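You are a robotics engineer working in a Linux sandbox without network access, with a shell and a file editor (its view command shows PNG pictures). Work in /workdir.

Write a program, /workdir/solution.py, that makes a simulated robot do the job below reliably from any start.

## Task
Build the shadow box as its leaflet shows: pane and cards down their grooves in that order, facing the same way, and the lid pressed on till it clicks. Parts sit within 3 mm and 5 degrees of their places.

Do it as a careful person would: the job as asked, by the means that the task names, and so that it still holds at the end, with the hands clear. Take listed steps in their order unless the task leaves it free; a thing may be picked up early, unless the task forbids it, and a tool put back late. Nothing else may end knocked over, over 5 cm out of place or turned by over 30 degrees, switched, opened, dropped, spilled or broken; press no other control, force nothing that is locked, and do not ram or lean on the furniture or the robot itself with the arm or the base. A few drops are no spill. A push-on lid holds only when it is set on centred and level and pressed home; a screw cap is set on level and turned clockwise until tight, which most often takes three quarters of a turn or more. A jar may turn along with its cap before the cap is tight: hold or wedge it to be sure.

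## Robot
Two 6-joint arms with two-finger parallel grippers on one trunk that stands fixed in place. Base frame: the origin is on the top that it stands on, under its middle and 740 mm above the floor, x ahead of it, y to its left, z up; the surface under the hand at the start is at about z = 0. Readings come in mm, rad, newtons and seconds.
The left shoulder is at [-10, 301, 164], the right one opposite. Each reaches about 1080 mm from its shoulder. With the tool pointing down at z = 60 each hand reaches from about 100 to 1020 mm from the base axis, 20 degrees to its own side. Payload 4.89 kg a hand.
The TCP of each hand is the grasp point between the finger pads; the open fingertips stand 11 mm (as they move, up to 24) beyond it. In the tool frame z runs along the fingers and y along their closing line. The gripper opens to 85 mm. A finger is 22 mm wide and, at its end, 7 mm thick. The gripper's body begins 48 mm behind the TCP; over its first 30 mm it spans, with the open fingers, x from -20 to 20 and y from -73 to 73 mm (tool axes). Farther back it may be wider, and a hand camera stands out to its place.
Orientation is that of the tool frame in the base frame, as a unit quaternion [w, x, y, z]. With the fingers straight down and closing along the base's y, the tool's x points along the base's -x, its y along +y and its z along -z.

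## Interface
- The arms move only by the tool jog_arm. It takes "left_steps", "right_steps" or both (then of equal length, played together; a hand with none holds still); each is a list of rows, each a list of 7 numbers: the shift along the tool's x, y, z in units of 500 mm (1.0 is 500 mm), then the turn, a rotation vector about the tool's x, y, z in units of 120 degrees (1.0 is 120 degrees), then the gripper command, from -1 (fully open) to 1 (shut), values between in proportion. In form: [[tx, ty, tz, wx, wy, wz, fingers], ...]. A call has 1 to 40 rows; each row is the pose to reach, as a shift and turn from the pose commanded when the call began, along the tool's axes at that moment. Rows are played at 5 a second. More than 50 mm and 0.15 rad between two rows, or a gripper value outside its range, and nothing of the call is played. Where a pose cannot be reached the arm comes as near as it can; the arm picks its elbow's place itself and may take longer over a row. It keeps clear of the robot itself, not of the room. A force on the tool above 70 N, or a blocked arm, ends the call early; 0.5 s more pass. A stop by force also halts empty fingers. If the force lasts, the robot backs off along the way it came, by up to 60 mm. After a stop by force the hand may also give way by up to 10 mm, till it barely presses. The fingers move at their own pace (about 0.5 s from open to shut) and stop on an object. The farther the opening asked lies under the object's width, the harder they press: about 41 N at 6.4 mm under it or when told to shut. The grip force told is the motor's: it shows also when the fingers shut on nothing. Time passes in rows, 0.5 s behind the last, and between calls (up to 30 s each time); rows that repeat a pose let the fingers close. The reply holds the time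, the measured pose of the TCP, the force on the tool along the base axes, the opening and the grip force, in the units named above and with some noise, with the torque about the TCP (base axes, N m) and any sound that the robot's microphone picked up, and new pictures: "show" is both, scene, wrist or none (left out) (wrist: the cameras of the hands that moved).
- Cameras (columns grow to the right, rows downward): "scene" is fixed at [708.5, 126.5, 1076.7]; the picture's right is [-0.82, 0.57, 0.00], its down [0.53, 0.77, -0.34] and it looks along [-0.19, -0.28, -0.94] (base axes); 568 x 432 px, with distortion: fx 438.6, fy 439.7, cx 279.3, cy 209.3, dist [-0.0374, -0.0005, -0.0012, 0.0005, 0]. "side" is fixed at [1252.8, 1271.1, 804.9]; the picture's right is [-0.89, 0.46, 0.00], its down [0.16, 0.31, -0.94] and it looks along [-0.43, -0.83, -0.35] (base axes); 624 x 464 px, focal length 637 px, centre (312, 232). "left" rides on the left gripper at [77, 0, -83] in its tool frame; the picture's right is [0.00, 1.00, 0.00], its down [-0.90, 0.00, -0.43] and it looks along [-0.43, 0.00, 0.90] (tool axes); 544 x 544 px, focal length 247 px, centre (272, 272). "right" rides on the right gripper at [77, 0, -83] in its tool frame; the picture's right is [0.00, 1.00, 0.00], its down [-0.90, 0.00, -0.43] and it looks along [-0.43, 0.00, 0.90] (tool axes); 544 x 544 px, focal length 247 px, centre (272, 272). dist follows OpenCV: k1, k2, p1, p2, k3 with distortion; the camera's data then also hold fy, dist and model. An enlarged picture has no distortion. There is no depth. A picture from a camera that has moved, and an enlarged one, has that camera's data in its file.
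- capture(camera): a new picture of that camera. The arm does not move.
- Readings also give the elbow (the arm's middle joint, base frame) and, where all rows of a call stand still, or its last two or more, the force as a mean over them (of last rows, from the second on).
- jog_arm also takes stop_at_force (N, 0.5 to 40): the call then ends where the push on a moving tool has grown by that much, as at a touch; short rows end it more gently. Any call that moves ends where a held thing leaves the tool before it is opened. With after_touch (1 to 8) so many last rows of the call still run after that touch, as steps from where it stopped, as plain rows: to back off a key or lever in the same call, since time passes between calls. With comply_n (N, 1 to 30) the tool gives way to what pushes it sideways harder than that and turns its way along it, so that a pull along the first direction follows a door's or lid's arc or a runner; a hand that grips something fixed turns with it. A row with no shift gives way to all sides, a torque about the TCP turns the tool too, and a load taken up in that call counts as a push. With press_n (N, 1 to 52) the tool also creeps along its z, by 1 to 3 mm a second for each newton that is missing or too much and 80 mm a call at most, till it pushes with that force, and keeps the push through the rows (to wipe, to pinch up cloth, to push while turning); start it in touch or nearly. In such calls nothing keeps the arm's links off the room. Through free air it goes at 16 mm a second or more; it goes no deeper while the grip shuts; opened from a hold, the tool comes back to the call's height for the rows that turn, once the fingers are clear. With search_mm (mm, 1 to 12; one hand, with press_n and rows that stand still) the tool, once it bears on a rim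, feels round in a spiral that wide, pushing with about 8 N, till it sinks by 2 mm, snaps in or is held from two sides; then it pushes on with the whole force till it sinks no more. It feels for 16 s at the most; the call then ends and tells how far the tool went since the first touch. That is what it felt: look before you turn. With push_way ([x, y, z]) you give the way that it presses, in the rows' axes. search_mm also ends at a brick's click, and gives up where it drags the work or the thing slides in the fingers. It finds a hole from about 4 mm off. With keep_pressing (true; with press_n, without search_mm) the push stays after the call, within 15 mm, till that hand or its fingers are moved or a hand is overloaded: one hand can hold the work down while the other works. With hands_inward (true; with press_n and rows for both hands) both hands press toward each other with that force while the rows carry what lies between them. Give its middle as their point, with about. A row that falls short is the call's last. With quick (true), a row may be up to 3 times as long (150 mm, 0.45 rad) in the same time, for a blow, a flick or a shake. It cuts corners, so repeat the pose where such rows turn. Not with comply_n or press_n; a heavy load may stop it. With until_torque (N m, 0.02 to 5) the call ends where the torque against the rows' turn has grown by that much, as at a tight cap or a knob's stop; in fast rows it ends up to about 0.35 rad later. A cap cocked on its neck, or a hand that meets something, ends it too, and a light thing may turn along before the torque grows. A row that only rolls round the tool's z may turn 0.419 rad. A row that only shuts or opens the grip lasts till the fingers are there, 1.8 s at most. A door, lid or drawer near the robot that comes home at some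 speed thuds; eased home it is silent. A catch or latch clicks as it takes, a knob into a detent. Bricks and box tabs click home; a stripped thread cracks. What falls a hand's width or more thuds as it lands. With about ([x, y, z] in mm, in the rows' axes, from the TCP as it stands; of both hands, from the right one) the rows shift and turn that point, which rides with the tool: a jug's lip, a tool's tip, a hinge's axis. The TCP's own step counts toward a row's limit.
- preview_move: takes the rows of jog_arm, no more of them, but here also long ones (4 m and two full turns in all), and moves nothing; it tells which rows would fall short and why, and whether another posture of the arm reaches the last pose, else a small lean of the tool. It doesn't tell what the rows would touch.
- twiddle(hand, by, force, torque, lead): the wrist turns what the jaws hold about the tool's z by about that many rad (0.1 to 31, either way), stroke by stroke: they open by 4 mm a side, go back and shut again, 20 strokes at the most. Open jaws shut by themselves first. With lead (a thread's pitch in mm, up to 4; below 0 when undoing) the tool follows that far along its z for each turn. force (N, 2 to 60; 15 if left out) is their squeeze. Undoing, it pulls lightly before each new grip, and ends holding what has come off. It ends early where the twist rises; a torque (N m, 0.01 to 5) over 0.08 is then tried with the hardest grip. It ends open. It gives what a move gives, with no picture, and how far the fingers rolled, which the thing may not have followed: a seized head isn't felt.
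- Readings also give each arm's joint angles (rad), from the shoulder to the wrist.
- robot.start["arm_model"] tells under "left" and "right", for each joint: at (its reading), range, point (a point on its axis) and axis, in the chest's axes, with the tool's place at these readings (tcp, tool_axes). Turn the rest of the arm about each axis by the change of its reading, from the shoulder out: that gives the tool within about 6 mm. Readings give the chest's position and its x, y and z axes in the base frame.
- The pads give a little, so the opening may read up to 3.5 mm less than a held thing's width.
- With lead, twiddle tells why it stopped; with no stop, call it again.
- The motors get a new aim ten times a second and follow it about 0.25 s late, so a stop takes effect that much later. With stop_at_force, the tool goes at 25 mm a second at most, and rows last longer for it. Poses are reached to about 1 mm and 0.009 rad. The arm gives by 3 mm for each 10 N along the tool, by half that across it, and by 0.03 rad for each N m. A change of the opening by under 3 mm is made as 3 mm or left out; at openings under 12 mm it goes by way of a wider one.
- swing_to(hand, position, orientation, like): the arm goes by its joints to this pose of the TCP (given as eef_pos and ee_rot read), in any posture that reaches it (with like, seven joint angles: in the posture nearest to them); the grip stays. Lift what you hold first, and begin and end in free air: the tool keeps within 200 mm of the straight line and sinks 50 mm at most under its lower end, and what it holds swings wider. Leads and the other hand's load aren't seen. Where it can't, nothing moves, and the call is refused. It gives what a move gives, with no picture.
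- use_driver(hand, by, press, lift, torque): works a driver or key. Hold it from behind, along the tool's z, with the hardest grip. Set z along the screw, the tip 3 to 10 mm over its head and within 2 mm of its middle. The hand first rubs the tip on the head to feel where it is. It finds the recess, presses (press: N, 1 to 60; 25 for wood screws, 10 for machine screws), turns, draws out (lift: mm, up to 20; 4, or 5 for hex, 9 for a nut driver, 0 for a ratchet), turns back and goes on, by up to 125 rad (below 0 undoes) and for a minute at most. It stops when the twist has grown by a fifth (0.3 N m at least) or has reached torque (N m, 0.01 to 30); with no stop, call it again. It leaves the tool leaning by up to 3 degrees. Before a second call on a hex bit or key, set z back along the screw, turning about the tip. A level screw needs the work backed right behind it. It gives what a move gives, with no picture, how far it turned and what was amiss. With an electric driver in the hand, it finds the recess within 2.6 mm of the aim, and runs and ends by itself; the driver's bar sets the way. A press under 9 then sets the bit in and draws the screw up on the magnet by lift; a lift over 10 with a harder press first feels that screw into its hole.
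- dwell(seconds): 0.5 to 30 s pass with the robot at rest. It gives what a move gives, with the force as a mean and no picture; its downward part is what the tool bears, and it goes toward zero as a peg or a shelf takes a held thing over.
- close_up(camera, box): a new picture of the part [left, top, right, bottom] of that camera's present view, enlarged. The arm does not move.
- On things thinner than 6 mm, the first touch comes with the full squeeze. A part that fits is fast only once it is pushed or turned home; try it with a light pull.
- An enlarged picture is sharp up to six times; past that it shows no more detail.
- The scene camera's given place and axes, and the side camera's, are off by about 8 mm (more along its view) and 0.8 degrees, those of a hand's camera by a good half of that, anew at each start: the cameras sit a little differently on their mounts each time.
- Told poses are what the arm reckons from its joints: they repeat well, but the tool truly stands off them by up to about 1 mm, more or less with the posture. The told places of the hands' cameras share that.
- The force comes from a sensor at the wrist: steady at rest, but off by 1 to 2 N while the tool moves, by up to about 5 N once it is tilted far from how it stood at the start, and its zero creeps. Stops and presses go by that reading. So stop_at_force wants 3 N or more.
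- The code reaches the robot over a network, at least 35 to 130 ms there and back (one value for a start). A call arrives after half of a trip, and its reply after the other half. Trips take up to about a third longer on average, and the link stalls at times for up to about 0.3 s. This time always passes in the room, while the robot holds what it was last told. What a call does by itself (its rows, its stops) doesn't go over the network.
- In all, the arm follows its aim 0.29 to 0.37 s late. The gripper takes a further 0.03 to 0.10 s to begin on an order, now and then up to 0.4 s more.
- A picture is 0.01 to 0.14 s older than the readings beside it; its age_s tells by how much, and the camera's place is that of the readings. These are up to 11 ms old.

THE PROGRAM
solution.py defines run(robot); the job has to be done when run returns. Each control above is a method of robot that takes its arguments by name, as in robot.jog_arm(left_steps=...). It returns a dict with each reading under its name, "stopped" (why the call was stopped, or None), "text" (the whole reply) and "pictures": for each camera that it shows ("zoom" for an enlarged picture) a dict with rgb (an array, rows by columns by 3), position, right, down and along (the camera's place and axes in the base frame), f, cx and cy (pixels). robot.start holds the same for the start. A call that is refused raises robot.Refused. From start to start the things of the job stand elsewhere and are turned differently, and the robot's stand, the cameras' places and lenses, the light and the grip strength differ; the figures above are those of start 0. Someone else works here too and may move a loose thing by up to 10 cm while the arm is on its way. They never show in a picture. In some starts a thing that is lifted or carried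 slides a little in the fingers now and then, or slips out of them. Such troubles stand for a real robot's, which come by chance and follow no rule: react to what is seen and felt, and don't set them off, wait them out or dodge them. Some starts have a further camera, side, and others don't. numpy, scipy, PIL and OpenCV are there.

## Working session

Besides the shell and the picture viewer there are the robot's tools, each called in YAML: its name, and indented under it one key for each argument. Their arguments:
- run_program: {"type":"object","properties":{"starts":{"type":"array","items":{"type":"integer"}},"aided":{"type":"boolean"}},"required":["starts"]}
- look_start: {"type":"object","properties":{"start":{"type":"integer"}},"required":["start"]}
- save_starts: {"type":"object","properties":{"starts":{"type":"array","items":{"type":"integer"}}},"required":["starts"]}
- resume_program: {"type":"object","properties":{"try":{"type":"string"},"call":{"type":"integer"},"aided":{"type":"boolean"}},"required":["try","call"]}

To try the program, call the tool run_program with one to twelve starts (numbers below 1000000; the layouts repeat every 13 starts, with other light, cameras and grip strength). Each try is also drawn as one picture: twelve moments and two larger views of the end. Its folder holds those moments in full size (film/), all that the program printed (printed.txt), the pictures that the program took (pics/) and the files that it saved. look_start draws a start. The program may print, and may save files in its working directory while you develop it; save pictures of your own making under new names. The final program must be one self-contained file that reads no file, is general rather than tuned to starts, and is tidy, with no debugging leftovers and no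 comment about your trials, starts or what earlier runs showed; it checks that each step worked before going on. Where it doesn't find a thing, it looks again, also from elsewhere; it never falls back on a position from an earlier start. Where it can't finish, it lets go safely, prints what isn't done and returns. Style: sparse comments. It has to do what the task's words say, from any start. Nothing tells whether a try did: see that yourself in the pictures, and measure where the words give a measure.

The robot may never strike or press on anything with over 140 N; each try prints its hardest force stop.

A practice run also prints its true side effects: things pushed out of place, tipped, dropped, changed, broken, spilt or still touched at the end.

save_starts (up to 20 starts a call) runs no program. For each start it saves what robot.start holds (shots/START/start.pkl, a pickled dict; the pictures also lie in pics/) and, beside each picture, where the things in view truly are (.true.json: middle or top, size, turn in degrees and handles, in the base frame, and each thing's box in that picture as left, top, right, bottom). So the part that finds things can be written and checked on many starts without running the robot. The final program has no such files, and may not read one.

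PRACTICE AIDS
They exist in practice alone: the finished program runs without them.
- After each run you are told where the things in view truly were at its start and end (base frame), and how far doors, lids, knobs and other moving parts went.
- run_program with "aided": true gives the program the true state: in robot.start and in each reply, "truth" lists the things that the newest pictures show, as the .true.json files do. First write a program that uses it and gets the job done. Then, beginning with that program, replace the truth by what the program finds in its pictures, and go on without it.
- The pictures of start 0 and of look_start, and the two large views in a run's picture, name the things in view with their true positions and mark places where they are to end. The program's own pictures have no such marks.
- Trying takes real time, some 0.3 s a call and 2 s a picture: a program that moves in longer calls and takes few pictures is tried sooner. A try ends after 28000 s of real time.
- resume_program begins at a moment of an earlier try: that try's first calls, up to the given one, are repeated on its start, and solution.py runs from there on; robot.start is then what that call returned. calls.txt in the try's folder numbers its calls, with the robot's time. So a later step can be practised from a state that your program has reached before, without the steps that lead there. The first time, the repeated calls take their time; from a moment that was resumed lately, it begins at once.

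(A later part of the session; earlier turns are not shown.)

run_program:
  starts: [101,102,103,104,105,106,107,108,109,110,111,112]
  aided: true

```text
start 101: the program ran to its end; ended at 629 s after 183 calls; force stops 0; side effects: none; picture: runs/010_start101/film.png
truly, at the start (base frame, mm): shadow box frame middle [445.0, 100.0, 70.0], turned 90.0 degrees; white rimmed pane middle [576.0, 331.0, 59.0], turned 91.0 degrees; black scenery card middle [510.0, -110.0, 59.0], turned 91.0 degrees; purple scenery card middle [476.0, 330.0, 59.0], turned 91.0 degrees; blue scenery card middle [589.0, -109.0, 59.0], turned 91.0 degrees; teal scenery card middle [429.0, -111.0, 59.0], turned 91.0 degrees; pink scenery card middle [374.0, 329.0, 59.0], turned 91.0 degrees; yellow scenery card middle [350.0, -112.0, 59.0], turned 91.0 degrees; shadow box lid middle [587.0, 111.0, 26.0], turned 91.0 degrees; shadow box board middle [477.0, 110.0, 13.0], turned 91.0 degrees; shadow box leaflet middle [179.0, 23.0, 133.0], turned 88.0 degrees
truly, at the end (base frame, mm): shadow box frame middle [444.0, 100.0, 70.0], turned 90.0 degrees; white rimmed pane middle [470.0, 100.0, 73.0], turned 90.0 degrees; black scenery card middle [462.0, 100.0, 73.0], turned 90.0 degrees; purple scenery card middle [452.0, 100.0, 73.0], turned 90.0 degrees; blue scenery card middle [444.0, 100.0, 73.0], turned 90.0 degrees; teal scenery card middle [435.0, 99.0, 73.0], turned 90.0 degrees; pink scenery card middle [425.0, 100.0, 73.0], turned 90.0 degrees; yellow scenery card middle [417.0, 100.0, 73.0], turned 90.0 degrees; shadow box lid middle [444.0, 100.0, 141.0], turned 89.0 degrees; shadow box board middle [477.0, 110.0, 13.0], turned 91.0 degrees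; shadow box leaflet middle [179.0, 23.0, 133.0], turned 88.0 degrees
.7 0.  0.1] -0.7 tilt 0
  82 see_frame box frame [445.9 100.5 130.3] -0.2 sure 0.74 err [0.9 0.5 0.3] -0.2 tilt 0
  slide [-1.  -0.6 -0.1] tilt 0 grip 29.0
  90 see_frame box frame [445.7 100.4 130.2] -0.3 sure 0.76 err [0.7 0.4 0.2] -0.3 tilt 0
  end [0. 0. 3.] 90.0 0
== purple 90
  90 locate purple [480.7 337.4 110. ] 1.0 sure 0.47 err [3.9 7.4 1. ] 0.0 tilt 2
  chose left 90 [-0.  -8.2 -4.4] room 30
  93 pick_card purple [477.2 330.4 108.4] 0.6 sure 0.77 err [-0.3  0.4 -0.6] -0.4 tilt 2
  100 see_frame box frame [444.8 100.3 129.1] -0.1 sure 0.67 err [-0.2  0.3 -0.9] -0.1 tilt 0
  slide [-0.5 -0.2  0.3] tilt 0 grip 29.2
  109 see_frame box frame [445.1 100.5 129.3] -0.1 sure 0.68 err [ 0.1  0.5 -0.7] -0.1 tilt 0
  end [9. 0. 3.] 90.0 0
== black 109
  109 locate black [ 511.5 -108.2  117.8] 0.3 sure 0.73 err [0.2 1.8 8.8] -0.7 tilt 2
  chose left -90 [-0.   4.2 -3.4] room 44
  111 pick_card black [ 512.  -110.2  107.8] 0.6 sure 0.71 err [ 0.3 -0.2 -1.1] -0.4 tilt 2
  118 see_frame box frame [444.7  99.9 129.3] 0.0 sure 0.81 err [-0.3 -0.1 -0.7] 0.0 tilt 0
  slide [-0.1  0.3  0.1] tilt 0 grip 29.3
  132 see_frame box frame [444.3  99.6 129.2] 0.2 sure 0.80 err [ 0.3 -0.4 -0.8] 0.2 tilt 0
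  end [19.  0.  3.] 90.0 0
== pane 132
  132 locate pane [572.7 329.2 107. ] 0.3 sure 0.38 err [-4.1 -1.8 -2. ] -0.7 tilt 2
  chose left 90 [-0.  -8.2 -4.4] room 10
  134 pick_card pane [576.9 330.8 108.8] 0.5 sure 0.69 err [-0.5 -0.2 -0.1] -0.5 tilt 2
  147 see_frame box frame [444.2 100.5 129.3] 0.1 sure 0.66 err [ 0.2  0.5 -0.7] 0.1 tilt 0
  slide [-0.4 -0.6 -0.4] tilt 0 grip 29.8
  155 see_frame box frame [444.1 100.5 129. ] -0.1 sure 0.66 err [ 0.1  0.5 -1. ] -0.1 tilt 0
  end [27.  0.  3.] 90.0 0
== lid 155
  155 locate box lid [597.2 114.1  20.6] 0.6 sure 0.29 err [10.2  3.1 -0.9] -0.4 tilt 0
  chose right 90 [ 0.  0. 25.] room 24
  159 pick_lid box lid [587.6 111.5  22. ] 0.3 sure 0.69 err [0.6 0.5 0.5] -0.7 tilt 0
  161 pick_lid box lid [587.6 111.5  22.4] 0.2 sure 0.67 err [0.6 0.5 0.9] -0.8 tilt 0
  174 put_lid box frame [444.8 100.9 130. ] -0.3 sure 0.89 err [0.8 0.9 0. ] -0.3 tilt 0
  176 put_lid box lid [444.4 101.1 181.1] -0.9 sure 0.56 err [0.4 1.1 0.6] 0.1 tilt 0
  slide [-1.  -0.6 -0.2] tilt 0 grip 35.2
   [stop] 178 stopped in row 11 (right hand): the force on the tool changed by as much as [444.3, 100.8, 163.4] [0.1, -0.5, 0.4] [0.06, -0.07, 0.01]
   [heard] 179 snap
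  183 put_lid box lid [444.5 100.3 137.3] -0.9 sure 0.78 err [0.5 0.3 0.8] 0.1 tilt 0

start 102: the program did not end by itself; ended at 38 s after 13 calls; force stops 0; side effects: none; picture: runs/010_start102/film.png
truly, at the start (base frame, mm): shadow box frame middle [445.0, 50.0, 70.0], turned 90.0 degrees; white rimmed pane middle [577.0, 280.0, 59.0], turned 90.0 degrees; black scenery card middle [506.0, -160.0, 59.0], turned 90.0 degrees; purple scenery card middle [478.0, 280.0, 59.0], turned 90.0 degrees; blue scenery card middle [584.0, -161.0, 59.0], turned 90.0 degrees; teal scenery card middle [424.0, -160.0, 59.0], turned 90.0 degrees; pink scenery card middle [376.0, 280.0, 59.0], turned 90.0 degrees; yellow scenery card middle [346.0, -160.0, 59.0], turned 90.0 degrees; shadow box lid middle [589.0, 92.0, 26.0], turned 98.0 degrees
truly, at the end (base frame, mm): shadow box frame middle [445.0, 50.0, 70.0], turned 90.0 degrees; white rimmed pane middle [577.0, 280.0, 59.0], turned 90.0 degrees; black scenery card middle [506.0, -160.0, 59.0], turned 90.0 degrees; purple scenery card middle [478.0, 280.0, 59.0], turned 90.0 degrees; blue scenery card middle [584.0, -161.0, 59.0], turned 90.0 degrees; teal scenery card middle [424.0, -160.0, 59.0], turned 90.0 degrees; pink scenery card middle [376.0, 280.0, 59.0], turned 90.0 degrees; yellow scenery card middle [346.0, -160.0, 59.0], turned 90.0 degrees; shadow box lid middle [589.0, 92.0, 26.0], turned 98.0 degrees; shadow box board middle [475.0, 60.0, 13.0], turned 90.0 degrees; shadow box leaflet middle [189.0, -56.0, 133.0], turned 90.0 degrees
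  5 locate box frame [445.3  52.9 129.2] -0.1 sure 0.76 err [ 0.3  2.9 -0.8] -0.1 tilt 0
== yellow 5
  5 locate yellow [ 348.  -157.   107.7] -0.1 sure 0.67 err [ 0.3  3.  -1.3] -0.1 tilt 2

start 103: the program ran to its end; ended at 558 s after 192 calls; force stops 0; side effects: none; picture: runs/010_start103/film.png
truly, at the start (base frame, mm): shadow box frame middle [445.0, -100.0, 70.0], turned 90.0 degrees; white rimmed pane middle [583.0, 130.0, 59.0], turned 89.0 degrees; black scenery card middle [506.0, -309.0, 59.0], turned 89.0 degrees; purple scenery card middle [483.0, 132.0, 59.0], turned 89.0 degrees; blue scenery card middle [584.0, -310.0, 59.0], turned 89.0 degrees; teal scenery card middle [424.0, -308.0, 59.0], turned 89.0 degrees; pink scenery card middle [381.0, 133.0, 59.0], turned 89.0 degrees; yellow scenery card middle [346.0, -306.0, 59.0], turned 89.0 degrees; shadow box lid middle [614.0, -38.0, 26.0], turned 88.0 degrees; shadow box leaflet middle [175.0, -77.0, 133.0], turned 90.0 degrees
truly, at the end (base frame, mm): shadow box frame middle [445.0, -100.0, 70.0], turned 90.0 degrees; white rimmed pane middle [472.0, -101.0, 73.0], turned 90.0 degrees; black scenery card middle [463.0, -100.0, 73.0], turned 90.0 degrees; purple scenery card middle [454.0, -101.0, 73.0], turned 90.0 degrees; blue scenery card middle [445.0, -100.0, 73.0], turned 90.0 degrees; teal scenery card middle [436.0, -101.0, 73.0], turned 90.0 degrees; pink scenery card middle [427.0, -100.0, 73.0], turned 90.0 degrees; yellow scenery card middle [418.0, -101.0, 73.0], turned 90.0 degrees; shadow box lid middle [445.0, -100.0, 141.0], turned 90.0 degrees; shadow box board middle [478.0, -88.0, 13.0], turned 89.0 degrees; shadow box leaflet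 middle [175.0, -77.0, 133.0], turned 90.0 degrees
6  129.3] -0.0 sure 0.68 err [ 0.1 -0.6 -0.7] -0.0 tilt 0
  slide [-0.   0.1  0.1] tilt 1 grip 14.8
  95 see_frame box frame [ 445.1 -100.6  129.1] -0.0 sure 0.67 err [ 0.1 -0.6 -0.9] -0.0 tilt 0
  end [0. 0. 3.] 90.0 0
== purple 95
  95 locate purple [487.6 136.3 105.1] -0.9 sure 0.58 err [ 2.7  4.3 -3.9] 0.1 tilt 2
  chose left 90 [-0.  -4.2 -3.4] room 111
  97 pick_card purple [484.  132.  107.9] -0.8 sure 0.75 err [-0.5  0.1 -1.1] 0.2 tilt 2
  110 see_frame box frame [ 444.9 -100.   129.8] -0.0 sure 0.71 err [-0.1 -0.  -0.2] -0.0 tilt 0
  slide [-0.1 -0.3  0.5] tilt 0 grip 15.5
  124 see_frame box frame [ 444.8 -100.   129.8] -0.0 sure 0.68 err [-0.2  0.  -0.2] -0.0 tilt 0
  end [ 9. -1.  3.] 90.0 0
== black 124
  124 locate black [ 509.8 -303.7  108.4] -0.3 sure 0.48 err [ 1.5  5.3 -0.5] 0.7 tilt 2
  chose left -90 [-0.   4.2 -3.4] room 29
  126 pick_card black [ 507.8 -309.3  107.6] -0.9 sure 0.77 err [ 0.3 -0.3 -1.4] 0.1 tilt 2
  134 see_frame box frame [ 445.1 -100.4  129.6] 0.0 sure 0.75 err [ 0.1 -0.4 -0.4] 0.0 tilt 0
  slide [-0.9  0.3  0.4] tilt 1 grip 15.1
  148 see_frame box frame [ 444.9 -100.5  129.6] -0.0 sure 0.70 err [-0.1 -0.5 -0.4] -0.0 tilt 0
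  end [18.  0.  3.] 90.0 0
== pane 148
  148 locate pane [586.6 134.3 105.7] -1.0 sure 0.61 err [ 1.5  4.3 -3.3] -0.0 tilt 2
  chose left -90 [-0.   4.2 -3.4] room 97
  150 pick_card pane [584.2 130.2 108.7] -0.9 sure 0.60 err [-0.2  0.2 -0.2] 0.1 tilt 2
  163 see_frame box frame [ 445.1 -100.2  129.7] -0.0 sure 0.76 err [ 0.1 -0.2 -0.3] -0.0 tilt 0
  slide [0.2 0.2 0.4] tilt 0 grip 16.0
  171 see_frame box frame [ 445.  -100.4  129.6] 0.0 sure 0.76 err [-0.  -0.4 -0.4] 0.0 tilt 0
  end [27.  0.  3.] 90.0 0
== lid 171
  171 locate box lid [616.3 -34.   16.7] -1.5 sure 0.70 err [ 2.3  4.  -4.8] 0.5 tilt 0
  chose left 90 [ 0.  0. 25.] room 66
  174 pick_lid box lid [613.5 -38.1  22. ] -1.6 sure 0.67 err [-0.5 -0.1  0.5] 0.4 tilt 0
  176 pick_lid box lid [613.5 -38.4  21.7] -1.6 sure 0.66 err [-0.5 -0.4  0.2] 0.4 tilt 0
  183 put_lid box frame [ 444.4 -100.   129.3] 0.0 sure 0.89 err [-0.6  0.  -0.7] 0.0 tilt 0
  185 put_lid box lid [ 445.  -100.3  181.4] 0.7 sure 0.54 err [ 0.  -0.3  0.9] -0.3 tilt 0
  slide [-0.1 -0.6  0.3] tilt 0 grip 21.9
   [stop] 187 stopped in row 10 (left hand): the force on the tool changed by as much as  [445.3, -100.1, 164.2] [-0.4, -0.3, 0.5] [0.06, 0.0, 0.02]
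   [heard] 188 snap
  192 put_lid box lid [ 445.  -100.2  136.9] 0.2 sure 0.73 err [ 0.  -0.2  0.4] 0.2 tilt 0

start 104: the program did not end by itself; ended at 36 s after 13 calls; force stops 0; side effects: none; picture: runs/010_start104/film.png
truly, at the start (base frame, mm): shadow box frame middle [445.0, -50.0, 70.0], turned 90.0 degrees; white rimmed pane middle [576.0, 167.0, 59.0], turned 91.0 degrees; black scenery card middle [511.0, -274.0, 59.0], turned 91.0 degrees; purple scenery card middle [477.0, 166.0, 59.0], turned 91.0 degrees; blue scenery card middle [590.0, -273.0, 59.0], turned 91.0 degrees; teal scenery card middle [430.0, -275.0, 59.0], turned 91.0 degrees; pink scenery card middle [375.0, 165.0, 59.0], turned 91.0 degrees; yellow scenery card middle [351.0, -275.0, 59.0], turned 91.0 degrees; shadow box lid middle [598.0, -94.0, 26.0], turned -58.0 degrees; shadow box leaflet middle [174.0, -22.0, 133.0], turned 88.0 degrees
truly, at the end (base frame, mm): shadow box frame middle [445.0, -50.0, 70.0], turned 90.0 degrees; white rimmed pane middle [576.0, 167.0, 59.0], turned 91.0 degrees; black scenery card middle [511.0, -274.0, 59.0], turned 91.0 degrees; purple scenery card middle [477.0, 166.0, 59.0], turned 91.0 degrees; blue scenery card middle [590.0, -273.0, 59.0], turned 91.0 degrees; teal scenery card middle [430.0, -275.0, 59.0], turned 91.0 degrees; pink scenery card middle [375.0, 165.0, 59.0], turned 91.0 degrees; yellow scenery card middle [351.0, -275.0, 59.0], turned 91.0 degrees; shadow box lid middle [598.0, -94.0, 26.0], turned -58.0 degrees; shadow box board middle [477.0, -54.0, 13.0], turned 91.0 degrees; shadow box leaflet middle [174.0, -22.0, 133.0], turned 88.0 degrees
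  5 locate box frame [442.  -45.7 129.6] -0.1 sure 0.34 err [-3.   4.3 -0.4] -0.1 tilt 0
== yellow 5
  5 locate yellow [ 353.4 -269.1  108.6] 1.0 sure 0.56 err [ 1.3  5.9 -0.4] 0.0 tilt 2

start 105: the program ran to its end; ended at 585 s after 191 calls; force stops 0; side effects: none; picture: runs/010_start105/film.png
truly, at the start (base frame, mm): shadow box frame middle [445.0, -50.0, 70.0], turned 90.0 degrees; white rimmed pane middle [571.0, 170.0, 59.0], turned 90.0 degrees; black scenery card middle [501.0, -270.0, 59.0], turned 90.0 degrees; purple scenery card middle [471.0, 170.0, 59.0], turned 90.0 degrees; blue scenery card middle [580.0, -270.0, 59.0], turned 90.0 degrees; teal scenery card middle [420.0, -270.0, 59.0], turned 90.0 degrees; pink scenery card middle [370.0, 170.0, 59.0], turned 90.0 degrees; yellow scenery card middle [341.0, -270.0, 59.0], turned 90.0 degrees; shadow box lid middle [601.0, -54.0, 26.0], turned -76.0 degrees; shadow box board middle [470.0, -50.0, 13.0], turned 90.0 degrees; shadow box leaflet middle [183.0, -120.0, 133.0], turned 89.0 degrees
truly, at the end (base frame, mm): shadow box frame middle [446.0, -50.0, 70.0], turned 90.0 degrees; white rimmed pane middle [473.0, -50.0, 73.0], turned 90.0 degrees; black scenery card middle [464.0, -52.0, 73.0], turned 90.0 degrees; purple scenery card middle [455.0, -51.0, 73.0], turned 90.0 degrees; blue scenery card middle [446.0, -51.0, 73.0], turned 90.0 degrees; teal scenery card middle [437.0, -49.0, 73.0], turned 90.0 degrees; pink scenery card middle [428.0, -50.0, 73.0], turned 90.0 degrees; yellow scenery card middle [419.0, -51.0, 73.0], turned 90.0 degrees; shadow box lid middle [446.0, -50.0, 141.0], turned -91.0 degrees; shadow box board middle [470.0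, -50.0, 13.0], turned 90.0 degrees; shadow box leaflet middle [183.0, -120.0, 133.0], turned 89.0 degrees
rr [ 0.7 -0.3 -0.2] 0.2 tilt 0
  103 see_frame box frame [445.8 -41.7 130. ] 0.1 sure 0.67 err [ 0.8  8.3 -0. ] 0.1 tilt 0
  105 see_frame box frame [445.4 -50.5 129.6] 0.0 sure 0.66 err [ 0.4 -0.5 -0.4] 0.0 tilt 0
not done: the frame could not be measured
== purple 105
  105 locate purple [475.1 173.1 112.3] 0.4 sure 0.58 err [2.8 3.1 3.3] 0.4 tilt 2
  chose left 90 [-0.  -4.2 -3.4] room 144
  107 pick_card purple [474.1 169.8 109.1] 0.2 sure 0.65 err [ 1.9 -0.2  0.1] 0.2 tilt 2
  120 see_frame box frame [446.1 -50.7 130.5] 0.2 sure 0.69 err [ 1.1 -0.7  0.5] 0.2 tilt 0
  slide [-1.1  0.6  0.1] tilt 0 grip 22.9
  131 see_frame box frame [446.4 -50.5 130.3] 0.2 sure 0.68 err [ 0.4 -0.5  0.3] 0.2 tilt 0
  end [ 8. -1.  3.] 90.0 0
== black 131
  131 locate black [ 507.4 -270.5  111.9] -0.2 sure 0.55 err [ 4.9 -0.5  3. ] -0.2 tilt 2
  chose left -90 [-0.   4.2 -3.4] room 55
  133 pick_card black [ 503.2 -270.2  108.6] 0.1 sure 0.70 err [ 0.6 -0.2 -0.4] 0.1 tilt 2
  140 see_frame box frame [446.  -50.2 130.2] 0.2 sure 0.68 err [ 0.  -0.2  0.2] 0.2 tilt 0
  slide [ 0.  -0.1  0. ] tilt 0 grip 23.0
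  148 see_frame box frame [445.7 -50.5 130.3] 0.3 sure 0.76 err [-0.3 -0.5  0.3] 0.3 tilt 0
  end [18. -1.  3.] 90.0 0
== pane 148
  148 locate pane [574.9 173.1 111.9] 0.7 sure 0.56 err [3.2 3.1 2.9] 0.7 tilt 2
  chose left 90 [-0.  -4.2 -3.4] room 141
  150 pick_card pane [573.5 170.  110.2] 0.3 sure 0.67 err [ 2.2 -0.   1.2] 0.3 tilt 2
  157 see_frame box frame [446.4 -50.3 130.3] 0.2 sure 0.65 err [ 0.4 -0.3  0.3] 0.2 tilt 0
  slide [-1.5  0.3 -0.6] tilt 1 grip 23.6
  170 see_frame box frame [446.3 -50.5 130.7] 0.2 sure 0.69 err [ 0.3 -0.5  0.7] 0.2 tilt 0
  end [26.  0.  3.] 90.0 0
== lid 170
  170 locate box lid [602.  -51.7  29.1] 13.9 sure 0.60 err [1.  2.3 7.6] -0.1 tilt 0
  chose left 90 [ 0.  0. 25.] room 103
  173 pick_lid box lid [602.2 -54.4  21.9] 13.9 sure 0.63 err [ 1.2 -0.4  0.4] -0.1 tilt 0
  175 pick_lid box lid [601.7 -54.   22.2] 13.9 sure 0.74 err [ 0.7 -0.   0.7] -0.1 tilt 0
  182 put_lid box frame [445.4 -50.9 129.2] 0.2 sure 0.86 err [-0.6 -0.9 -0.8] 0.2 tilt 0
  184 put_lid box lid [446.8 -50.2 182.7] -0.8 sure 0.52 err [-0.2 -0.2  1.2] 0.2 tilt 0
  slide [-0.4  0.3  0. ] tilt 0 grip 29.9
   [stop] 186 stopped in row 12 (left hand): the force on the tool changed by as much as  [446.3, -51.1, 163.1] [-0.6, -0.3, 0.4] [0.05, -0.05, 0.02]
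   [heard] 187 snap
  191 put_lid box lid [446.7 -50.4 137.4] -0.4 sure 0.73 err [ 0.7 -0.4  0.9] 0.6 tilt 0

start 106: the program ran to its end; ended at 619 s after 208 calls; force stops 0; side effects: none; picture: runs/010_start106/film.png
truly, at the start (base frame, mm): shadow box frame middle [445.0, -100.0, 70.0], turned 90.0 degrees; white rimmed pane middle [574.0, 97.0, 59.0], turned 90.0 degrees; black scenery card middle [502.0, -343.0, 59.0], turned 90.0 degrees; purple scenery card middle [474.0, 97.0, 59.0], turned 90.0 degrees; blue scenery card middle [581.0, -343.0, 59.0], turned 90.0 degrees; teal scenery card middle [421.0, -342.0, 59.0], turned 90.0 degrees; pink scenery card middle [373.0, 98.0, 59.0], turned 90.0 degrees; yellow scenery card middle [342.0, -342.0, 59.0], turned 90.0 degrees; shadow box lid middle [599.0, -148.0, 26.0], turned -60.0 degrees
truly, at the end (base frame, mm): shadow box frame middle [445.0, -100.0, 70.0], turned 90.0 degrees; white rimmed pane middle [472.0, -101.0, 73.0], turned 90.0 degrees; black scenery card middle [463.0, -101.0, 73.0], turned 90.0 degrees; purple scenery card middle [454.0, -100.0, 73.0], turned 90.0 degrees; blue scenery card middle [445.0, -101.0, 73.0], turned 90.0 degrees; teal scenery card middle [436.0, -99.0, 73.0], turned 90.0 degrees; pink scenery card middle [427.0, -101.0, 73.0], turned 90.0 degrees; yellow scenery card middle [339.0, -347.0, 59.0], turned 90.0 degrees; shadow box lid middle [445.0, -100.0, 141.0], turned -90.0 degrees; shadow box board middle [472.0, -123.0, 13.0], turned 90.0 degrees; shadow box leaflet middle [180.0, -116.0, 133.0], turned 88.0 degrees
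2
  chose left -90 [-0.   4.2 -3.4] room 153
  118 pick_card purple [476.1  96.8 108.9] -0.2 sure 0.64 err [ 2.  -0.2 -0.1] -0.2 tilt 2
  125 see_frame box frame [ 445.1 -100.8  130. ] -0.0 sure 0.73 err [ 0.1 -0.8 -0. ] -0.0 tilt 0
  slide [-0.1  1.  -0.2] tilt 1 grip 26.3
  133 see_frame box frame [ 445.1 -100.8  129.8] 0.0 sure 0.74 err [ 0.1 -0.8 -0.2] 0.0 tilt 0
  end [9. 0. 3.] 90.0 0
== black 133
  133 locate black [ 506.4 -344.8  106.2] -0.1 sure 0.45 err [ 2.9 -1.8 -2.8] -0.1 tilt 2
  chose left -90 [-0.   8.2 -4.4] room 41
  135 pick_card black [ 503.9 -343.8  107.6] -0.2 sure 0.81 err [ 0.5 -0.8 -1.4] -0.2 tilt 2
  144 see_frame box frame [ 445.2 -100.8  129.5] -0.1 sure 0.65 err [ 0.2 -0.8 -0.5] -0.1 tilt 0
  slide [-0.4  0.6  0.5] tilt 0 grip 26.2
  158 see_frame box frame [445.  -92.1 130.2] -0.0 sure 0.64 err [-0.   7.9  0.2] -0.0 tilt 0
  160 see_frame box frame [ 445.5 -100.9  129.6] -0.1 sure 0.62 err [ 0.5 -0.9 -0.4] -0.1 tilt 0
  162 see_frame box frame [445.  -92.4 129.7] -0.1 sure 0.64 err [-0.   7.6 -0.3] -0.1 tilt 0
  164 see_frame box frame [ 445.4 -100.7  129.7] -0.1 sure 0.61 err [ 0.4 -0.7 -0.3] -0.1 tilt 0
not done: the frame could not be measured
== pane 164
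  164 locate pane [575.6  97.5 108.1] -0.1 sure 0.64 err [ 0.8  0.5 -0.9] -0.1 tilt 2
  chose left -90 [-0.   4.2 -3.4] room 135
  166 pick_card pane [575.5  96.9 109. ] -0.1 sure 0.64 err [ 0.3 -0.1  0. ] -0.1 tilt 2
  174 see_frame box frame [ 445.1 -100.9  129.9] -0.0 sure 0.73 err [ 0.1 -0.9 -0.1] -0.0 tilt 0
  slide [0.1 0.5 0.4] tilt 0 grip 26.1
  187 see_frame box frame [ 445.1 -100.8  130.2] -0.0 sure 0.75 err [ 0.1 -0.8  0.2] -0.0 tilt 0
  end [27. -1.  3.] 90.0 0
== lid 187
  187 locate box lid [ 599.5 -148.1   21. ] 29.7 sure 0.50 err [ 0.5 -0.1 -0.5] -0.3 tilt 0
  chose left -90 [ 0.  0. 25.] room 70
  190 pick_lid box lid [ 598.6 -148.6   22.2] 29.7 sure 0.64 err [-0.4 -0.6  0.7] -0.3 tilt 0
  192 pick_lid box lid [ 598.9 -148.9   22.1] 29.7 sure 0.62 err [-0.1 -0.9  0.6] -0.3 tilt 0
  199 put_lid box frame [ 444.8 -100.6  129.5] 0.0 sure 0.87 err [-0.2 -0.6 -0.5] 0.0 tilt 0
  201 put_lid box lid [ 445.1 -100.9  182.6] 0.1 sure 0.55 err [ 0.1 -0.9  1.1] 0.1 tilt 0
  slide [-0.1  1.   0.5] tilt 0 grip 32.9
   [stop] 203 stopped in row 12 (left hand): the force on the tool changed by as much as  [445.1, -101.1, 163.0] [0.9, 0.6, 2.3] [-0.09, 0.2, 0.04]
   [heard] 204 snap
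  208 put_lid box lid [ 445.5 -100.9  137.1] 0.2 sure 0.76 err [ 0.5 -0.9  0.6] 0.2 tilt 0

start 107: the program ran to its end; ended at 630 s after 201 calls; force stops 0; side effects: none; picture: runs/010_start107/film.png
truly, at the start (base frame, mm): shadow box frame middle [445.0, 100.0, 70.0], turned 90.0 degrees; white rimmed pane middle [571.0, 320.0, 59.0], turned 90.0 degrees; black scenery card middle [501.0, -120.0, 59.0], turned 90.0 degrees; purple scenery card middle [471.0, 320.0, 59.0], turned 90.0 degrees; blue scenery card middle [580.0, -120.0, 59.0], turned 90.0 degrees; teal scenery card middle [420.0, -120.0, 59.0], turned 90.0 degrees; pink scenery card middle [370.0, 320.0, 59.0], turned 90.0 degrees; yellow scenery card middle [341.0, -120.0, 59.0], turned 90.0 degrees; shadow box lid middle [583.0, 122.0, 26.0], turned -97.0 degrees; shadow box leaflet middle [178.0, -7.0, 133.0], turned 93.0 degrees; shadow box board middle [470.0, 100.0, 13.0], turned 90.0 degrees
truly, at the end (base frame, mm): shadow box frame middle [445.0, 100.0, 70.0], turned 90.0 degrees; white rimmed pane middle [472.0, 100.0, 73.0], turned 90.0 degrees; black scenery card middle [463.0, 100.0, 73.0], turned 90.0 degrees; purple scenery card middle [454.0, 100.0, 73.0], turned 90.0 degrees; blue scenery card middle [445.0, 100.0, 73.0], turned 90.0 degrees; teal scenery card middle [436.0, 100.0, 73.0], turned 90.0 degrees; pink scenery card middle [427.0, 99.0, 73.0], turned 90.0 degrees; yellow scenery card middle [418.0, 100.0, 73.0], turned 90.0 degrees; shadow box lid middle [445.0, 100.0, 141.0], turned -90.0 degrees; shadow box board middle [470.0, 100.0, 13.0], turned 90.0 degrees; shadow box leaflet middle [178.0, -7.0, 133.0], turned 93.0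 degrees
] room 30
  98 pick_card purple [473.3 318.7 108.1] -0.1 sure 0.76 err [ 0.9 -1.3 -0.9] -0.1 tilt 2
  105 see_frame box frame [445.1  98.9 129.7] -0.3 sure 0.75 err [ 0.1 -1.1 -0.3] -0.3 tilt 0
  slide [-0.2  1.1  0.3] tilt 0 grip 22.0
  117 see_frame box frame [445.   99.1 129.5] -0.3 sure 0.74 err [-0.  -0.9 -0.5] -0.3 tilt 0
  end [9. 0. 3.] 90.0 0
== black 117
  117 locate black [ 507.3 -125.1  112.4] 0.8 sure 0.53 err [ 5.1 -5.1  3.5] 0.8 tilt 2
  chose right -90 [-0.   4.2 -3.4] room 65
  119 pick_card black [ 503.2 -121.2  108.2] -0.1 sure 0.72 err [ 0.6 -1.2 -0.8] -0.1 tilt 2
   [stop] 124 stopped in row 6 (right hand): the held thing left the tool; the commanded  [500.7, -116.9, 210.5] [-0.4, 0.1, 0.3] [0.0, -0.03, 0.0]
  130 locate black [ 501.2 -122.6  108.4] -0.4 sure 0.58 err [ 1.3 -2.6 -0.6] -0.4 tilt 0
  chose right -90 [-0.   4.2 -3.4] room 66
  132 pick_card black [ 500.2 -121.4  108.3] -0.4 sure 0.72 err [ 0.1 -1.4 -0.7] -0.4 tilt 0
  139 see_frame box frame [445.1  98.9 129.5] -0.2 sure 0.78 err [ 0.1 -1.1 -0.5] -0.2 tilt 0
  slide [ 0.   1.1 -0.1] tilt 0 grip 22.2
  150 see_frame box frame [445.4  98.7 129.5] -0.2 sure 0.75 err [ 0.4 -1.3 -0.5] -0.2 tilt 0
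  end [18.  0.  3.] 90.0 0
== pane 150
  150 locate pane [572.2 315.6 111.1] -0.2 sure 0.48 err [-0.  -4.4  2.1] -0.2 tilt 2
  chose left 90 [-0.  -4.2 -3.4] room 27
  153 pick_card pane [573.1 319.2 108.6] -0.0 sure 0.60 err [ 0.8 -0.7 -0.3] -0.0 tilt 2
  164 see_frame box frame [445.   99.6 130.1] -0.2 sure 0.74 err [-0.  -0.4  0.1] -0.2 tilt 0
  slide [-0.1  1.1 -0.3] tilt 0 grip 22.8
  175 see_frame box frame [445.3  99.5 130.3] -0.2 sure 0.69 err [ 0.3 -0.5  0.3] -0.2 tilt 0
  end [27.  0.  3.] 90.0 0
== lid 175
  175 locate box lid [584.5 119.7  21.4] -7.2 sure 0.39 err [ 1.5 -2.3 -0.1] -0.2 tilt 0
  chose left 90 [ 0.  0. 25.] room 22
  178 pick_lid box lid [583.4 121.4  21.8] -7.2 sure 0.61 err [ 0.4 -0.6  0.3] -0.2 tilt 0
  180 pick_lid box lid [583.6 122.1  22.1] -7.1 sure 0.59 err [0.6 0.1 0.6] -0.1 tilt 0
  189 put_lid box frame [444.5  99.7 129.5] -0.5 sure 0.89 err [-0.5 -0.3 -0.5] -0.5 tilt 0
  191 put_lid box lid [446.   99.3 182.5] -0.0 sure 0.48 err [1.  0.3 1. ] -0.0 tilt 0
  slide [ 0.1  0.3 -0.6] tilt 0 grip 28.7
   [stop] 196 stopped in row 12 (left hand): the force on the tool changed by as much as  [445.1, 99.4, 163.1] [0.2, -0.9, 1.1] [0.11, 0.01, 0.02]
   [heard] 197 snap
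  201 put_lid box lid [445.1  99.5 137. ] 0.0 sure 0.77 err [ 0.1 -0.5  0.5] 0.0 tilt 0

start 108: the program ran to its end; ended at 630 s after 189 calls; force stops 0; side effects: none; picture: runs/010_start108/film.png
truly, at the start (base frame, mm): shadow box frame middle [445.0, 50.0, 70.0], turned 90.0 degrees; white rimmed pane middle [579.0, 263.0, 59.0], turned 90.0 degrees; black scenery card middle [507.0, -176.0, 59.0], turned 90.0 degrees; purple scenery card middle [480.0, 264.0, 59.0], turned 90.0 degrees; blue scenery card middle [586.0, -177.0, 59.0], turned 90.0 degrees; teal scenery card middle [426.0, -176.0, 59.0], turned 90.0 degrees; pink scenery card middle [378.0, 264.0, 59.0], turned 90.0 degrees; yellow scenery card middle [347.0, -176.0, 59.0], turned 90.0 degrees; shadow box lid middle [581.0, 54.0, 26.0], turned 72.0 degrees; shadow box board middle [477.0, 44.0, 13.0], turned 90.0 degrees
truly, at the end (base frame, mm): shadow box frame middle [445.0, 50.0, 70.0], turned 90.0 degrees; white rimmed pane middle [472.0, 51.0, 73.0], turned 90.0 degrees; black scenery card middle [463.0, 51.0, 73.0], turned 90.0 degrees; purple scenery card middle [454.0, 50.0, 73.0], turned 90.0 degrees; blue scenery card middle [445.0, 50.0, 73.0], turned 90.0 degrees; teal scenery card middle [436.0, 50.0, 73.0], turned 90.0 degrees; pink scenery card middle [427.0, 51.0, 73.0], turned 90.0 degrees; yellow scenery card middle [418.0, 51.0, 73.0], turned 89.0 degrees; shadow box lid middle [445.0, 50.0, 141.0], turned 89.0 degrees; shadow box board middle [477.0, 44.0, 13.0], turned 90.0 degrees; shadow box leaflet middle [190.0, 72.0, 133.0], turned 90.0 degrees
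e 0.52 err [8.3 3.  0.6] 0.0 tilt 2
  chose right 90 [-0.  -4.2 -3.4] room 68
  101 pick_card purple [481.3 263.3 108. ] -0.2 sure 0.65 err [ 0.9 -0.7 -0.9] -0.2 tilt 2
  114 see_frame box frame [445.1  49.2 129.6] -0.3 sure 0.73 err [ 0.1 -0.8 -0.4] -0.3 tilt 0
  slide [-0.1  0.6 -0. ] tilt 0 grip 23.0
  122 see_frame box frame [445.1  49.2 129.8] -0.2 sure 0.77 err [ 0.1 -0.8 -0.2] -0.2 tilt 0
  end [9. 0. 3.] 90.0 0
== black 122
  122 locate black [ 518.4 -175.7  109.7] -0.2 sure 0.50 err [9.9 0.3 0.7] -0.2 tilt 2
  chose right -90 [-0.   4.2 -3.4] room 124
  124 pick_card black [ 508.7 -176.9  107.8] -0.2 sure 0.74 err [ 0.  -0.9 -1.2] -0.2 tilt 2
  131 see_frame box frame [444.8  49.3 129.4] -0.2 sure 0.72 err [-0.2 -0.7 -0.6] -0.2 tilt 0
  slide [-0.2  0.4 -0.1] tilt 0 grip 23.4
  145 see_frame box frame [445.   49.3 129.4] -0.2 sure 0.80 err [ 0.  -0.7 -0.6] -0.2 tilt 0
  end [18.  0.  3.] 90.0 0
== pane 145
  145 locate pane [591.7 268.5 109. ] 1.1 sure 0.35 err [11.7  5.5  0. ] 1.1 tilt 2
  chose right 90 [-0.  -8.2 -4.4] room 42
  147 pick_card pane [581.5 262.7 108. ] -0.2 sure 0.63 err [ 1.2 -0.3 -0.9] -0.2 tilt 2
  154 see_frame box frame [445.1  49.7 129.3] -0.3 sure 0.60 err [ 0.1 -0.3 -0.7] -0.3 tilt 0
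  slide [-0.4  0.3  0.1] tilt 0 grip 23.4
  162 see_frame box frame [445.2  41.  129.1] -0.3 sure 0.60 err [ 0.2 -9.  -0.9] -0.3 tilt 0
  164 see_frame box frame [445.2  49.5 128.9] -0.3 sure 0.62 err [ 0.2 -0.5 -1.1] -0.3 tilt 0
  166 see_frame box frame [445.   41.  129.3] -0.3 sure 0.64 err [-0.  -9.  -0.7] -0.3 tilt 0
  168 see_frame box frame [445.3  49.9 129. ] -0.3 sure 0.57 err [ 0.3 -0.1 -1. ] -0.3 tilt 0
not done: the frame could not be measured
== lid 168
  168 locate box lid [588.1  56.3  25.2] -18.1 sure 0.48 err [7.1 2.3 3.7] -0.1 tilt 0
  chose right 90 [ 0.  0. 25.] room 78
  171 pick_lid box lid [581.2  53.4  21.7] -18.2 sure 0.53 err [ 0.2 -0.6  0.2] -0.2 tilt 0
  173 pick_lid box lid [580.9  53.5  21.8] -18.2 sure 0.68 err [-0.1 -0.5  0.3] -0.2 tilt 0
  180 put_lid box frame [444.9  48.8 128.9] -0.2 sure 0.89 err [-0.1 -1.2 -1.1] -0.2 tilt 0
  182 put_lid box lid [445.2  50.5 180.9] -0.1 sure 0.60 err [ 0.2 -0.5  0.4] -0.1 tilt 0
  slide [-0.   1.1  0.3] tilt 0 grip 29.4
   [stop] 184 stopped in row 10 (right hand): the force on the tool changed by as much as [445.4, 49.7, 163.9] [0.3, -0.3, 0.4] [-0.04, 0.03, 0.02]
   [heard] 185 snap
  189 put_lid box lid [445.5  50.  136.8] -0.4 sure 0.80 err [ 0.5 -0.   0.3] 0.6 tilt 0

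start 109: the program did not end by itself; ended at 37 s after 13 calls; force stops 0; side effects: none; picture: runs/010_start109/film.png
truly, at the start (base frame, mm): shadow box frame middle [445.0, 100.0, 70.0], turned 90.0 degrees; white rimmed pane middle [576.0, 304.0, 59.0], turned 91.0 degrees; black scenery card middle [510.0, -137.0, 59.0], turned 91.0 degrees; purple scenery card middle [476.0, 303.0, 59.0], turned 91.0 degrees; blue scenery card middle [589.0, -136.0, 59.0], turned 91.0 degrees; teal scenery card middle [429.0, -137.0, 59.0], turned 91.0 degrees; pink scenery card middle [375.0, 302.0, 59.0], turned 91.0 degrees; yellow scenery card middle [350.0, -138.0, 59.0], turned 91.0 degrees; shadow box lid middle [587.0, 84.0, 26.0], turned 91.0 degrees; shadow box leaflet middle [170.0, 2.0, 133.0], turned 94.0 degrees
truly, at the end (base frame, mm): shadow box frame middle [376.0, 119.0, 70.0], turned 89.0 degrees; white rimmed pane middle [576.0, 304.0, 59.0], turned 91.0 degrees; black scenery card middle [510.0, -137.0, 59.0], turned 91.0 degrees; purple scenery card middle [476.0, 303.0, 59.0], turned 91.0 degrees; blue scenery card middle [589.0, -136.0, 59.0], turned 91.0 degrees; teal scenery card middle [429.0, -137.0, 59.0], turned 91.0 degrees; pink scenery card middle [375.0, 302.0, 59.0], turned 91.0 degrees; yellow scenery card middle [350.0, -138.0, 59.0], turned 91.0 degrees; shadow box lid middle [587.0, 84.0, 26.0], turned 91.0 degrees; shadow box board middle [477.0, 83.0, 13.0], turned 91.0 degrees; shadow box leaflet middle [170.0, 2.0, 133.0], turned 94.0 degrees
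  5 locate box frame [435.8  97.  134.3] -0.2 sure 0.70 err [-9.2 -3.   4.3] -0.2 tilt 0
== yellow 5
  5 locate yellow [ 341.6 -141.6  113.1] 0.2 sure 0.66 err [-10.4  -3.6   4.1] -0.8 tilt 2
   [moved] 6 shadow box frame [445.0, 100.0, 70.0] [376.0, 119.0, 70.0] 89.0

start 110: the program ran to its end; ended at 587 s after 196 calls; force stops 0; side effects: none; picture: runs/010_start110/film.png
truly, at the start (base frame, mm): shadow box frame middle [445.0, 0.0, 70.0], turned 90.0 degrees; white rimmed pane middle [571.0, 220.0, 59.0], turned 90.0 degrees; black scenery card middle [501.0, -220.0, 59.0], turned 90.0 degrees; purple scenery card middle [472.0, 220.0, 59.0], turned 90.0 degrees; blue scenery card middle [580.0, -220.0, 59.0], turned 90.0 degrees; teal scenery card middle [420.0, -220.0, 59.0], turned 90.0 degrees; pink scenery card middle [370.0, 220.0, 59.0], turned 90.0 degrees; yellow scenery card middle [341.0, -220.0, 59.0], turned 90.0 degrees; shadow box lid middle [580.0, 0.0, 26.0], turned 90.0 degrees; shadow box leaflet middle [182.0, -14.0, 133.0], turned 87.0 degrees
truly, at the end (base frame, mm): shadow box frame middle [445.0, 0.0, 70.0], turned 90.0 degrees; white rimmed pane middle [472.0, -1.0, 73.0], turned 90.0 degrees; black scenery card middle [463.0, -1.0, 73.0], turned 90.0 degrees; purple scenery card middle [454.0, 0.0, 73.0], turned 90.0 degrees; blue scenery card middle [445.0, -1.0, 73.0], turned 90.0 degrees; teal scenery card middle [436.0, 0.0, 73.0], turned 90.0 degrees; pink scenery card middle [427.0, -1.0, 73.0], turned 90.0 degrees; yellow scenery card middle [418.0, 1.0, 73.0], turned 90.0 degrees; shadow box lid middle [445.0, 0.0, 141.0], turned 89.0 degrees; shadow box board middle [470.0, 0.0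, 13.0], turned 90.0 degrees; shadow box leaflet middle [182.0, -14.0, 133.0], turned 87.0 degrees
me [445.1  -0.1 129.4] -0.3 sure 0.78 err [ 0.1 -0.1 -0.6] -0.3 tilt 0
  slide [-0.5 -0.   0.1] tilt 0 grip 26.0
  111 see_frame box frame [444.8  -0.3 129.3] -0.3 sure 0.77 err [-0.2 -0.3 -0.7] -0.3 tilt 0
  end [ 0. -1.  3.] 90.0 0
== purple 111
  111 locate purple [475.3 217.5 105.4] -0.5 sure 0.51 err [ 1.5 -2.5 -3.5] -0.5 tilt 2
  chose right 90 [-0.  -4.2 -3.4] room 39
  113 pick_card purple [472.4 220.4 109.5] 0.1 sure 0.62 err [-0.   0.4  0.5] 0.1 tilt 2
  120 see_frame box frame [444.7  -0.1 129.6] -0.3 sure 0.70 err [-0.3 -0.1 -0.4] -0.3 tilt 0
  slide [-0.4 -0.7 -0.1] tilt 0 grip 26.1
  129 see_frame box frame [444.6   0.3 129.7] -0.3 sure 0.77 err [-0.4  0.3 -0.3] -0.3 tilt 0
  end [9. 0. 3.] 90.0 0
== black 129
  129 locate black [ 499.7 -216.5  107.1] -0.3 sure 0.50 err [-2.5  3.5 -1.9] -0.3 tilt 2
  chose right -90 [-0.   4.2 -3.4] room 46
  131 pick_card black [ 503.2 -220.2  107.5] 0.1 sure 0.70 err [ 0.7 -0.2 -1.5] 0.1 tilt 2
  138 see_frame box frame [444.9  -0.3 129.3] -0.3 sure 0.79 err [-0.1 -0.3 -0.7] -0.3 tilt 0
  slide [ 0.2  0.4 -0.5] tilt 0 grip 25.6
  146 see_frame box frame [444.7  -0.5 129.3] -0.3 sure 0.79 err [-0.3 -0.5 -0.7] -0.3 tilt 0
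  end [18. -1.  3.] 90.0 0
== pane 146
  146 locate pane [573.9 217.4 105.6] -0.9 sure 0.46 err [ 1.4 -2.6 -3.4] -0.9 tilt 2
  chose left 90 [-0.  -4.2 -3.4] room 50
  149 pick_card pane [573.1 219.6 109.2] -0.1 sure 0.79 err [ 0.7 -0.4  0.2] -0.1 tilt 2
  156 see_frame box frame [445.   -0.5 130.7] -0.5 sure 0.65 err [ 0.  -0.5  0.7] -0.5 tilt 0
  slide [0.1 0.1 0.3] tilt 0 grip 26.5
  167 see_frame box frame [444.9  -0.4 131. ] -0.5 sure 0.70 err [-0.1 -0.4  1. ] -0.5 tilt 0
  end [27. -1.  3.] 90.0 0
== lid 167
  167 locate box lid [583.1  -0.1  12.8] -0.5 sure 0.37 err [ 3.1 -0.1 -8.7] -0.5 tilt 0
  chose left 90 [ 0.  0. 25.] room 34
  170 pick_lid box lid [580.1  -0.4  23. ] -0.2 sure 0.68 err [ 0.1 -0.4  1.5] -0.2 tilt 0
  172 pick_lid box lid [580.1  -0.8  22.7] -0.2 sure 0.69 err [ 0.1 -0.8  1.2] -0.2 tilt 0
  185 put_lid box frame [445.   -0.2 130.2] -0.4 sure 0.89 err [ 0.  -0.2  0.2] -0.4 tilt 0
  187 put_lid box lid [444.6  -1.  183.4] -0.4 sure 0.51 err [-0.4 -1.   1.9] -0.4 tilt 0
  slide [-1.2  0.1 -0.5] tilt 0 grip 32.9
   [stop] 191 stopped in row 12 (left hand): the force on the tool changed by as much as  [444.7, -0.4, 162.8] [-0.4, 0.0, 1.3] [-0.01, -0.09, -0.03]
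   [heard] 192 snap
  196 put_lid box lid [445.   -0.6 138.3] -0.7 sure 0.76 err [-0.  -0.6  1.8] 0.3 tilt 0

start 111: the program did not end by itself; ended at 35 s after 13 calls; force stops 0; side effects: none; picture: runs/010_start111/film.png
truly, at the start (base frame, mm): shadow box frame middle [445.0, -50.0, 70.0], turned 90.0 degrees; white rimmed pane middle [573.0, 144.0, 59.0], turned 90.0 degrees; black scenery card middle [502.0, -296.0, 59.0], turned 90.0 degrees; purple scenery card middle [473.0, 144.0, 59.0], turned 90.0 degrees; blue scenery card middle [581.0, -296.0, 59.0], turned 90.0 degrees; teal scenery card middle [421.0, -296.0, 59.0], turned 90.0 degrees; pink scenery card middle [372.0, 144.0, 59.0], turned 90.0 degrees; yellow scenery card middle [342.0, -296.0, 59.0], turned 90.0 degrees; shadow box lid middle [590.0, -45.0, 26.0], turned -58.0 degrees; shadow box leaflet middle [165.0, -10.0, 133.0], turned 90.0 degrees
truly, at the end (base frame, mm): shadow box frame middle [445.0, -50.0, 70.0], turned 90.0 degrees; white rimmed pane middle [573.0, 144.0, 59.0], turned 90.0 degrees; black scenery card middle [502.0, -296.0, 59.0], turned 90.0 degrees; purple scenery card middle [473.0, 144.0, 59.0], turned 90.0 degrees; blue scenery card middle [581.0, -296.0, 59.0], turned 90.0 degrees; teal scenery card middle [421.0, -296.0, 59.0], turned 90.0 degrees; pink scenery card middle [372.0, 144.0, 59.0], turned 90.0 degrees; yellow scenery card middle [342.0, -296.0, 59.0], turned 90.0 degrees; shadow box lid middle [590.0, -45.0, 26.0], turned -58.0 degrees; shadow box board middle [471.0, -76.0, 13.0], turned 90.0 degrees; shadow box leaflet middle [165.0, -10.0, 133.0], turned 90.0 degrees
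  5 locate box frame [449.4 -49.2 134.7] -0.3 sure 0.75 err [4.4 0.8 4.7] -0.3 tilt 0
== yellow 5
  5 locate yellow [ 347.7 -295.5  111. ] -0.4 sure 0.81 err [4.4 0.5 2. ] -0.4 tilt 2

start 112: the program ran to its end; ended at 641 s after 193 calls; force stops 0; side effects: none; picture: runs/010_start112/film.png
truly, at the start (base frame, mm): shadow box frame middle [445.0, 50.0, 70.0], turned 90.0 degrees; white rimmed pane middle [585.0, 287.0, 59.0], turned 90.0 degrees; black scenery card middle [515.0, -153.0, 59.0], turned 90.0 degrees; purple scenery card middle [485.0, 287.0, 59.0], turned 90.0 degrees; blue scenery card middle [594.0, -153.0, 59.0], turned 90.0 degrees; teal scenery card middle [434.0, -153.0, 59.0], turned 90.0 degrees; pink scenery card middle [384.0, 287.0, 59.0], turned 90.0 degrees; yellow scenery card middle [355.0, -153.0, 59.0], turned 90.0 degrees; shadow box lid middle [591.0, 23.0, 26.0], turned 87.0 degrees
truly, at the end (base frame, mm): shadow box frame middle [444.0, 50.0, 70.0], turned 89.0 degrees; white rimmed pane middle [471.0, 50.0, 73.0], turned 89.0 degrees; black scenery card middle [462.0, 49.0, 73.0], turned 90.0 degrees; purple scenery card middle [453.0, 51.0, 73.0], turned 89.0 degrees; blue scenery card middle [444.0, 50.0, 73.0], turned 89.0 degrees; teal scenery card middle [435.0, 51.0, 73.0], turned 90.0 degrees; pink scenery card middle [426.0, 51.0, 73.0], turned 89.0 degrees; yellow scenery card middle [417.0, 50.0, 73.0], turned 89.0 degrees; shadow box lid middle [444.0, 50.0, 141.0], turned 89.0 degrees; shadow box board middle [484.0, 67.0, 13.0], turned 90.0 degrees; shadow box leaflet middle [183.0, 94.0, 133.0], turned 91.0 degrees
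 box frame [444.4  49.9 129.5] -0.6 sure 0.80 err [-0.6 -0.1 -0.5] -0.6 tilt 0
  slide [-0.4 -0.5 -0.3] tilt 0 grip 37.3
  103 see_frame box frame [444.6  49.7 129.6] -0.6 sure 0.81 err [-0.4 -0.3 -0.4] -0.6 tilt 0
  end [0. 0. 3.] 90.0 0
== purple 103
  103 locate purple [479.1 281.3 110.8] 0.2 sure 0.46 err [-7.7 -5.7  1.8] 0.2 tilt 2
  chose right 90 [-0.  -4.2 -3.4] room 61
  105 pick_card purple [486.8 287.  108.4] -0.1 sure 0.69 err [ 0.3  0.  -0.6] -0.1 tilt 2
  112 see_frame box frame [444.6  49.6 130.1] -0.5 sure 0.73 err [-0.4 -0.4  0.1] -0.5 tilt 0
  slide [-0.7 -0.2  0.4] tilt 0 grip 36.3
  126 see_frame box frame [444.6  49.4 130. ] -0.5 sure 0.75 err [ 0.6 -0.6  0. ] -0.5 tilt 0
  end [9. 1. 3.] 90.0 0
== black 126
  126 locate black [ 510.6 -159.9  106.6] -0.1 sure 0.48 err [-6.  -6.9 -2.3] -0.1 tilt 2
  chose right -90 [-0.   4.2 -3.4] room 142
  128 pick_card black [ 516.9 -152.4  108.7] -0.1 sure 0.75 err [ 0.3  0.6 -0.2] -0.1 tilt 2
  135 see_frame box frame [444.6  50.  129.6] -0.5 sure 0.81 err [ 0.6 -0.  -0.4] -0.5 tilt 0
  slide [-0.9 -0.8  0.4] tilt 0 grip 36.9
  143 see_frame box frame [444.4  49.7 129.9] -0.7 sure 0.83 err [ 0.4 -0.3 -0.1] 0.3 tilt 0
  end [18. -1.  3.] 90.0 0
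== pane 143
  143 locate pane [578.5 281.5 111.7] -0.1 sure 0.41 err [-8.1 -5.5  2.8] -0.1 tilt 2
  chose right 90 [-0.  -8.2 -4.4] room 48
  145 pick_card pane [586.1 286.7 108.9] -0.2 sure 0.70 err [-0.4 -0.3 -0.1] -0.2 tilt 2
  158 see_frame box frame [444.4  49.8 129.4] -0.9 sure 0.69 err [ 0.4 -0.2 -0.6] 0.1 tilt 0
  slide [-0.5  0.5 -0.4] tilt 0 grip 37.4
  166 see_frame box frame [444.2  49.9 129.3] -0.8 sure 0.68 err [ 0.2 -0.1 -0.7] 0.2 tilt 0
  end [27.  0.  3.] 89.0 0
== lid 166
  166 locate box lid [582.1  17.4  22.9] -2.7 sure 0.53 err [-8.9 -5.6  1.4] 0.3 tilt 0
  chose right 90 [ 0.  0. 25.] room 104
  169 pick_lid box lid [591.1  23.   21.7] -2.7 sure 0.67 err [0.1 0.  0.2] 0.3 tilt 0
  171 pick_lid box lid [590.9  23.2  21.8] -2.7 sure 0.67 err [-0.1  0.2  0.3] 0.3 tilt 0
  184 put_lid box frame [444.5  49.6 130. ] -0.7 sure 0.81 err [ 0.5 -0.4  0. ] 0.3 tilt 0
  186 put_lid box lid [443.7  49.5 181. ] -1.0 sure 0.64 err [0.7 0.5 0.5] -0.0 tilt 0
  slide [-1.  -0.7  0.2] tilt 0 grip 43.4
   [stop] 188 stopped in row 13 (right hand): the force on the tool changed by as much as [444.4, 49.6, 162.8] [-1.0, 0.3, 0.3] [-0.06, -0.23, 0.03]
   [heard] 189 snap
  193 put_lid box lid [444.5  49.7 137.2] -0.8 sure 0.80 err [ 0.5 -0.3  0.7] 0.2 tilt 0
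```

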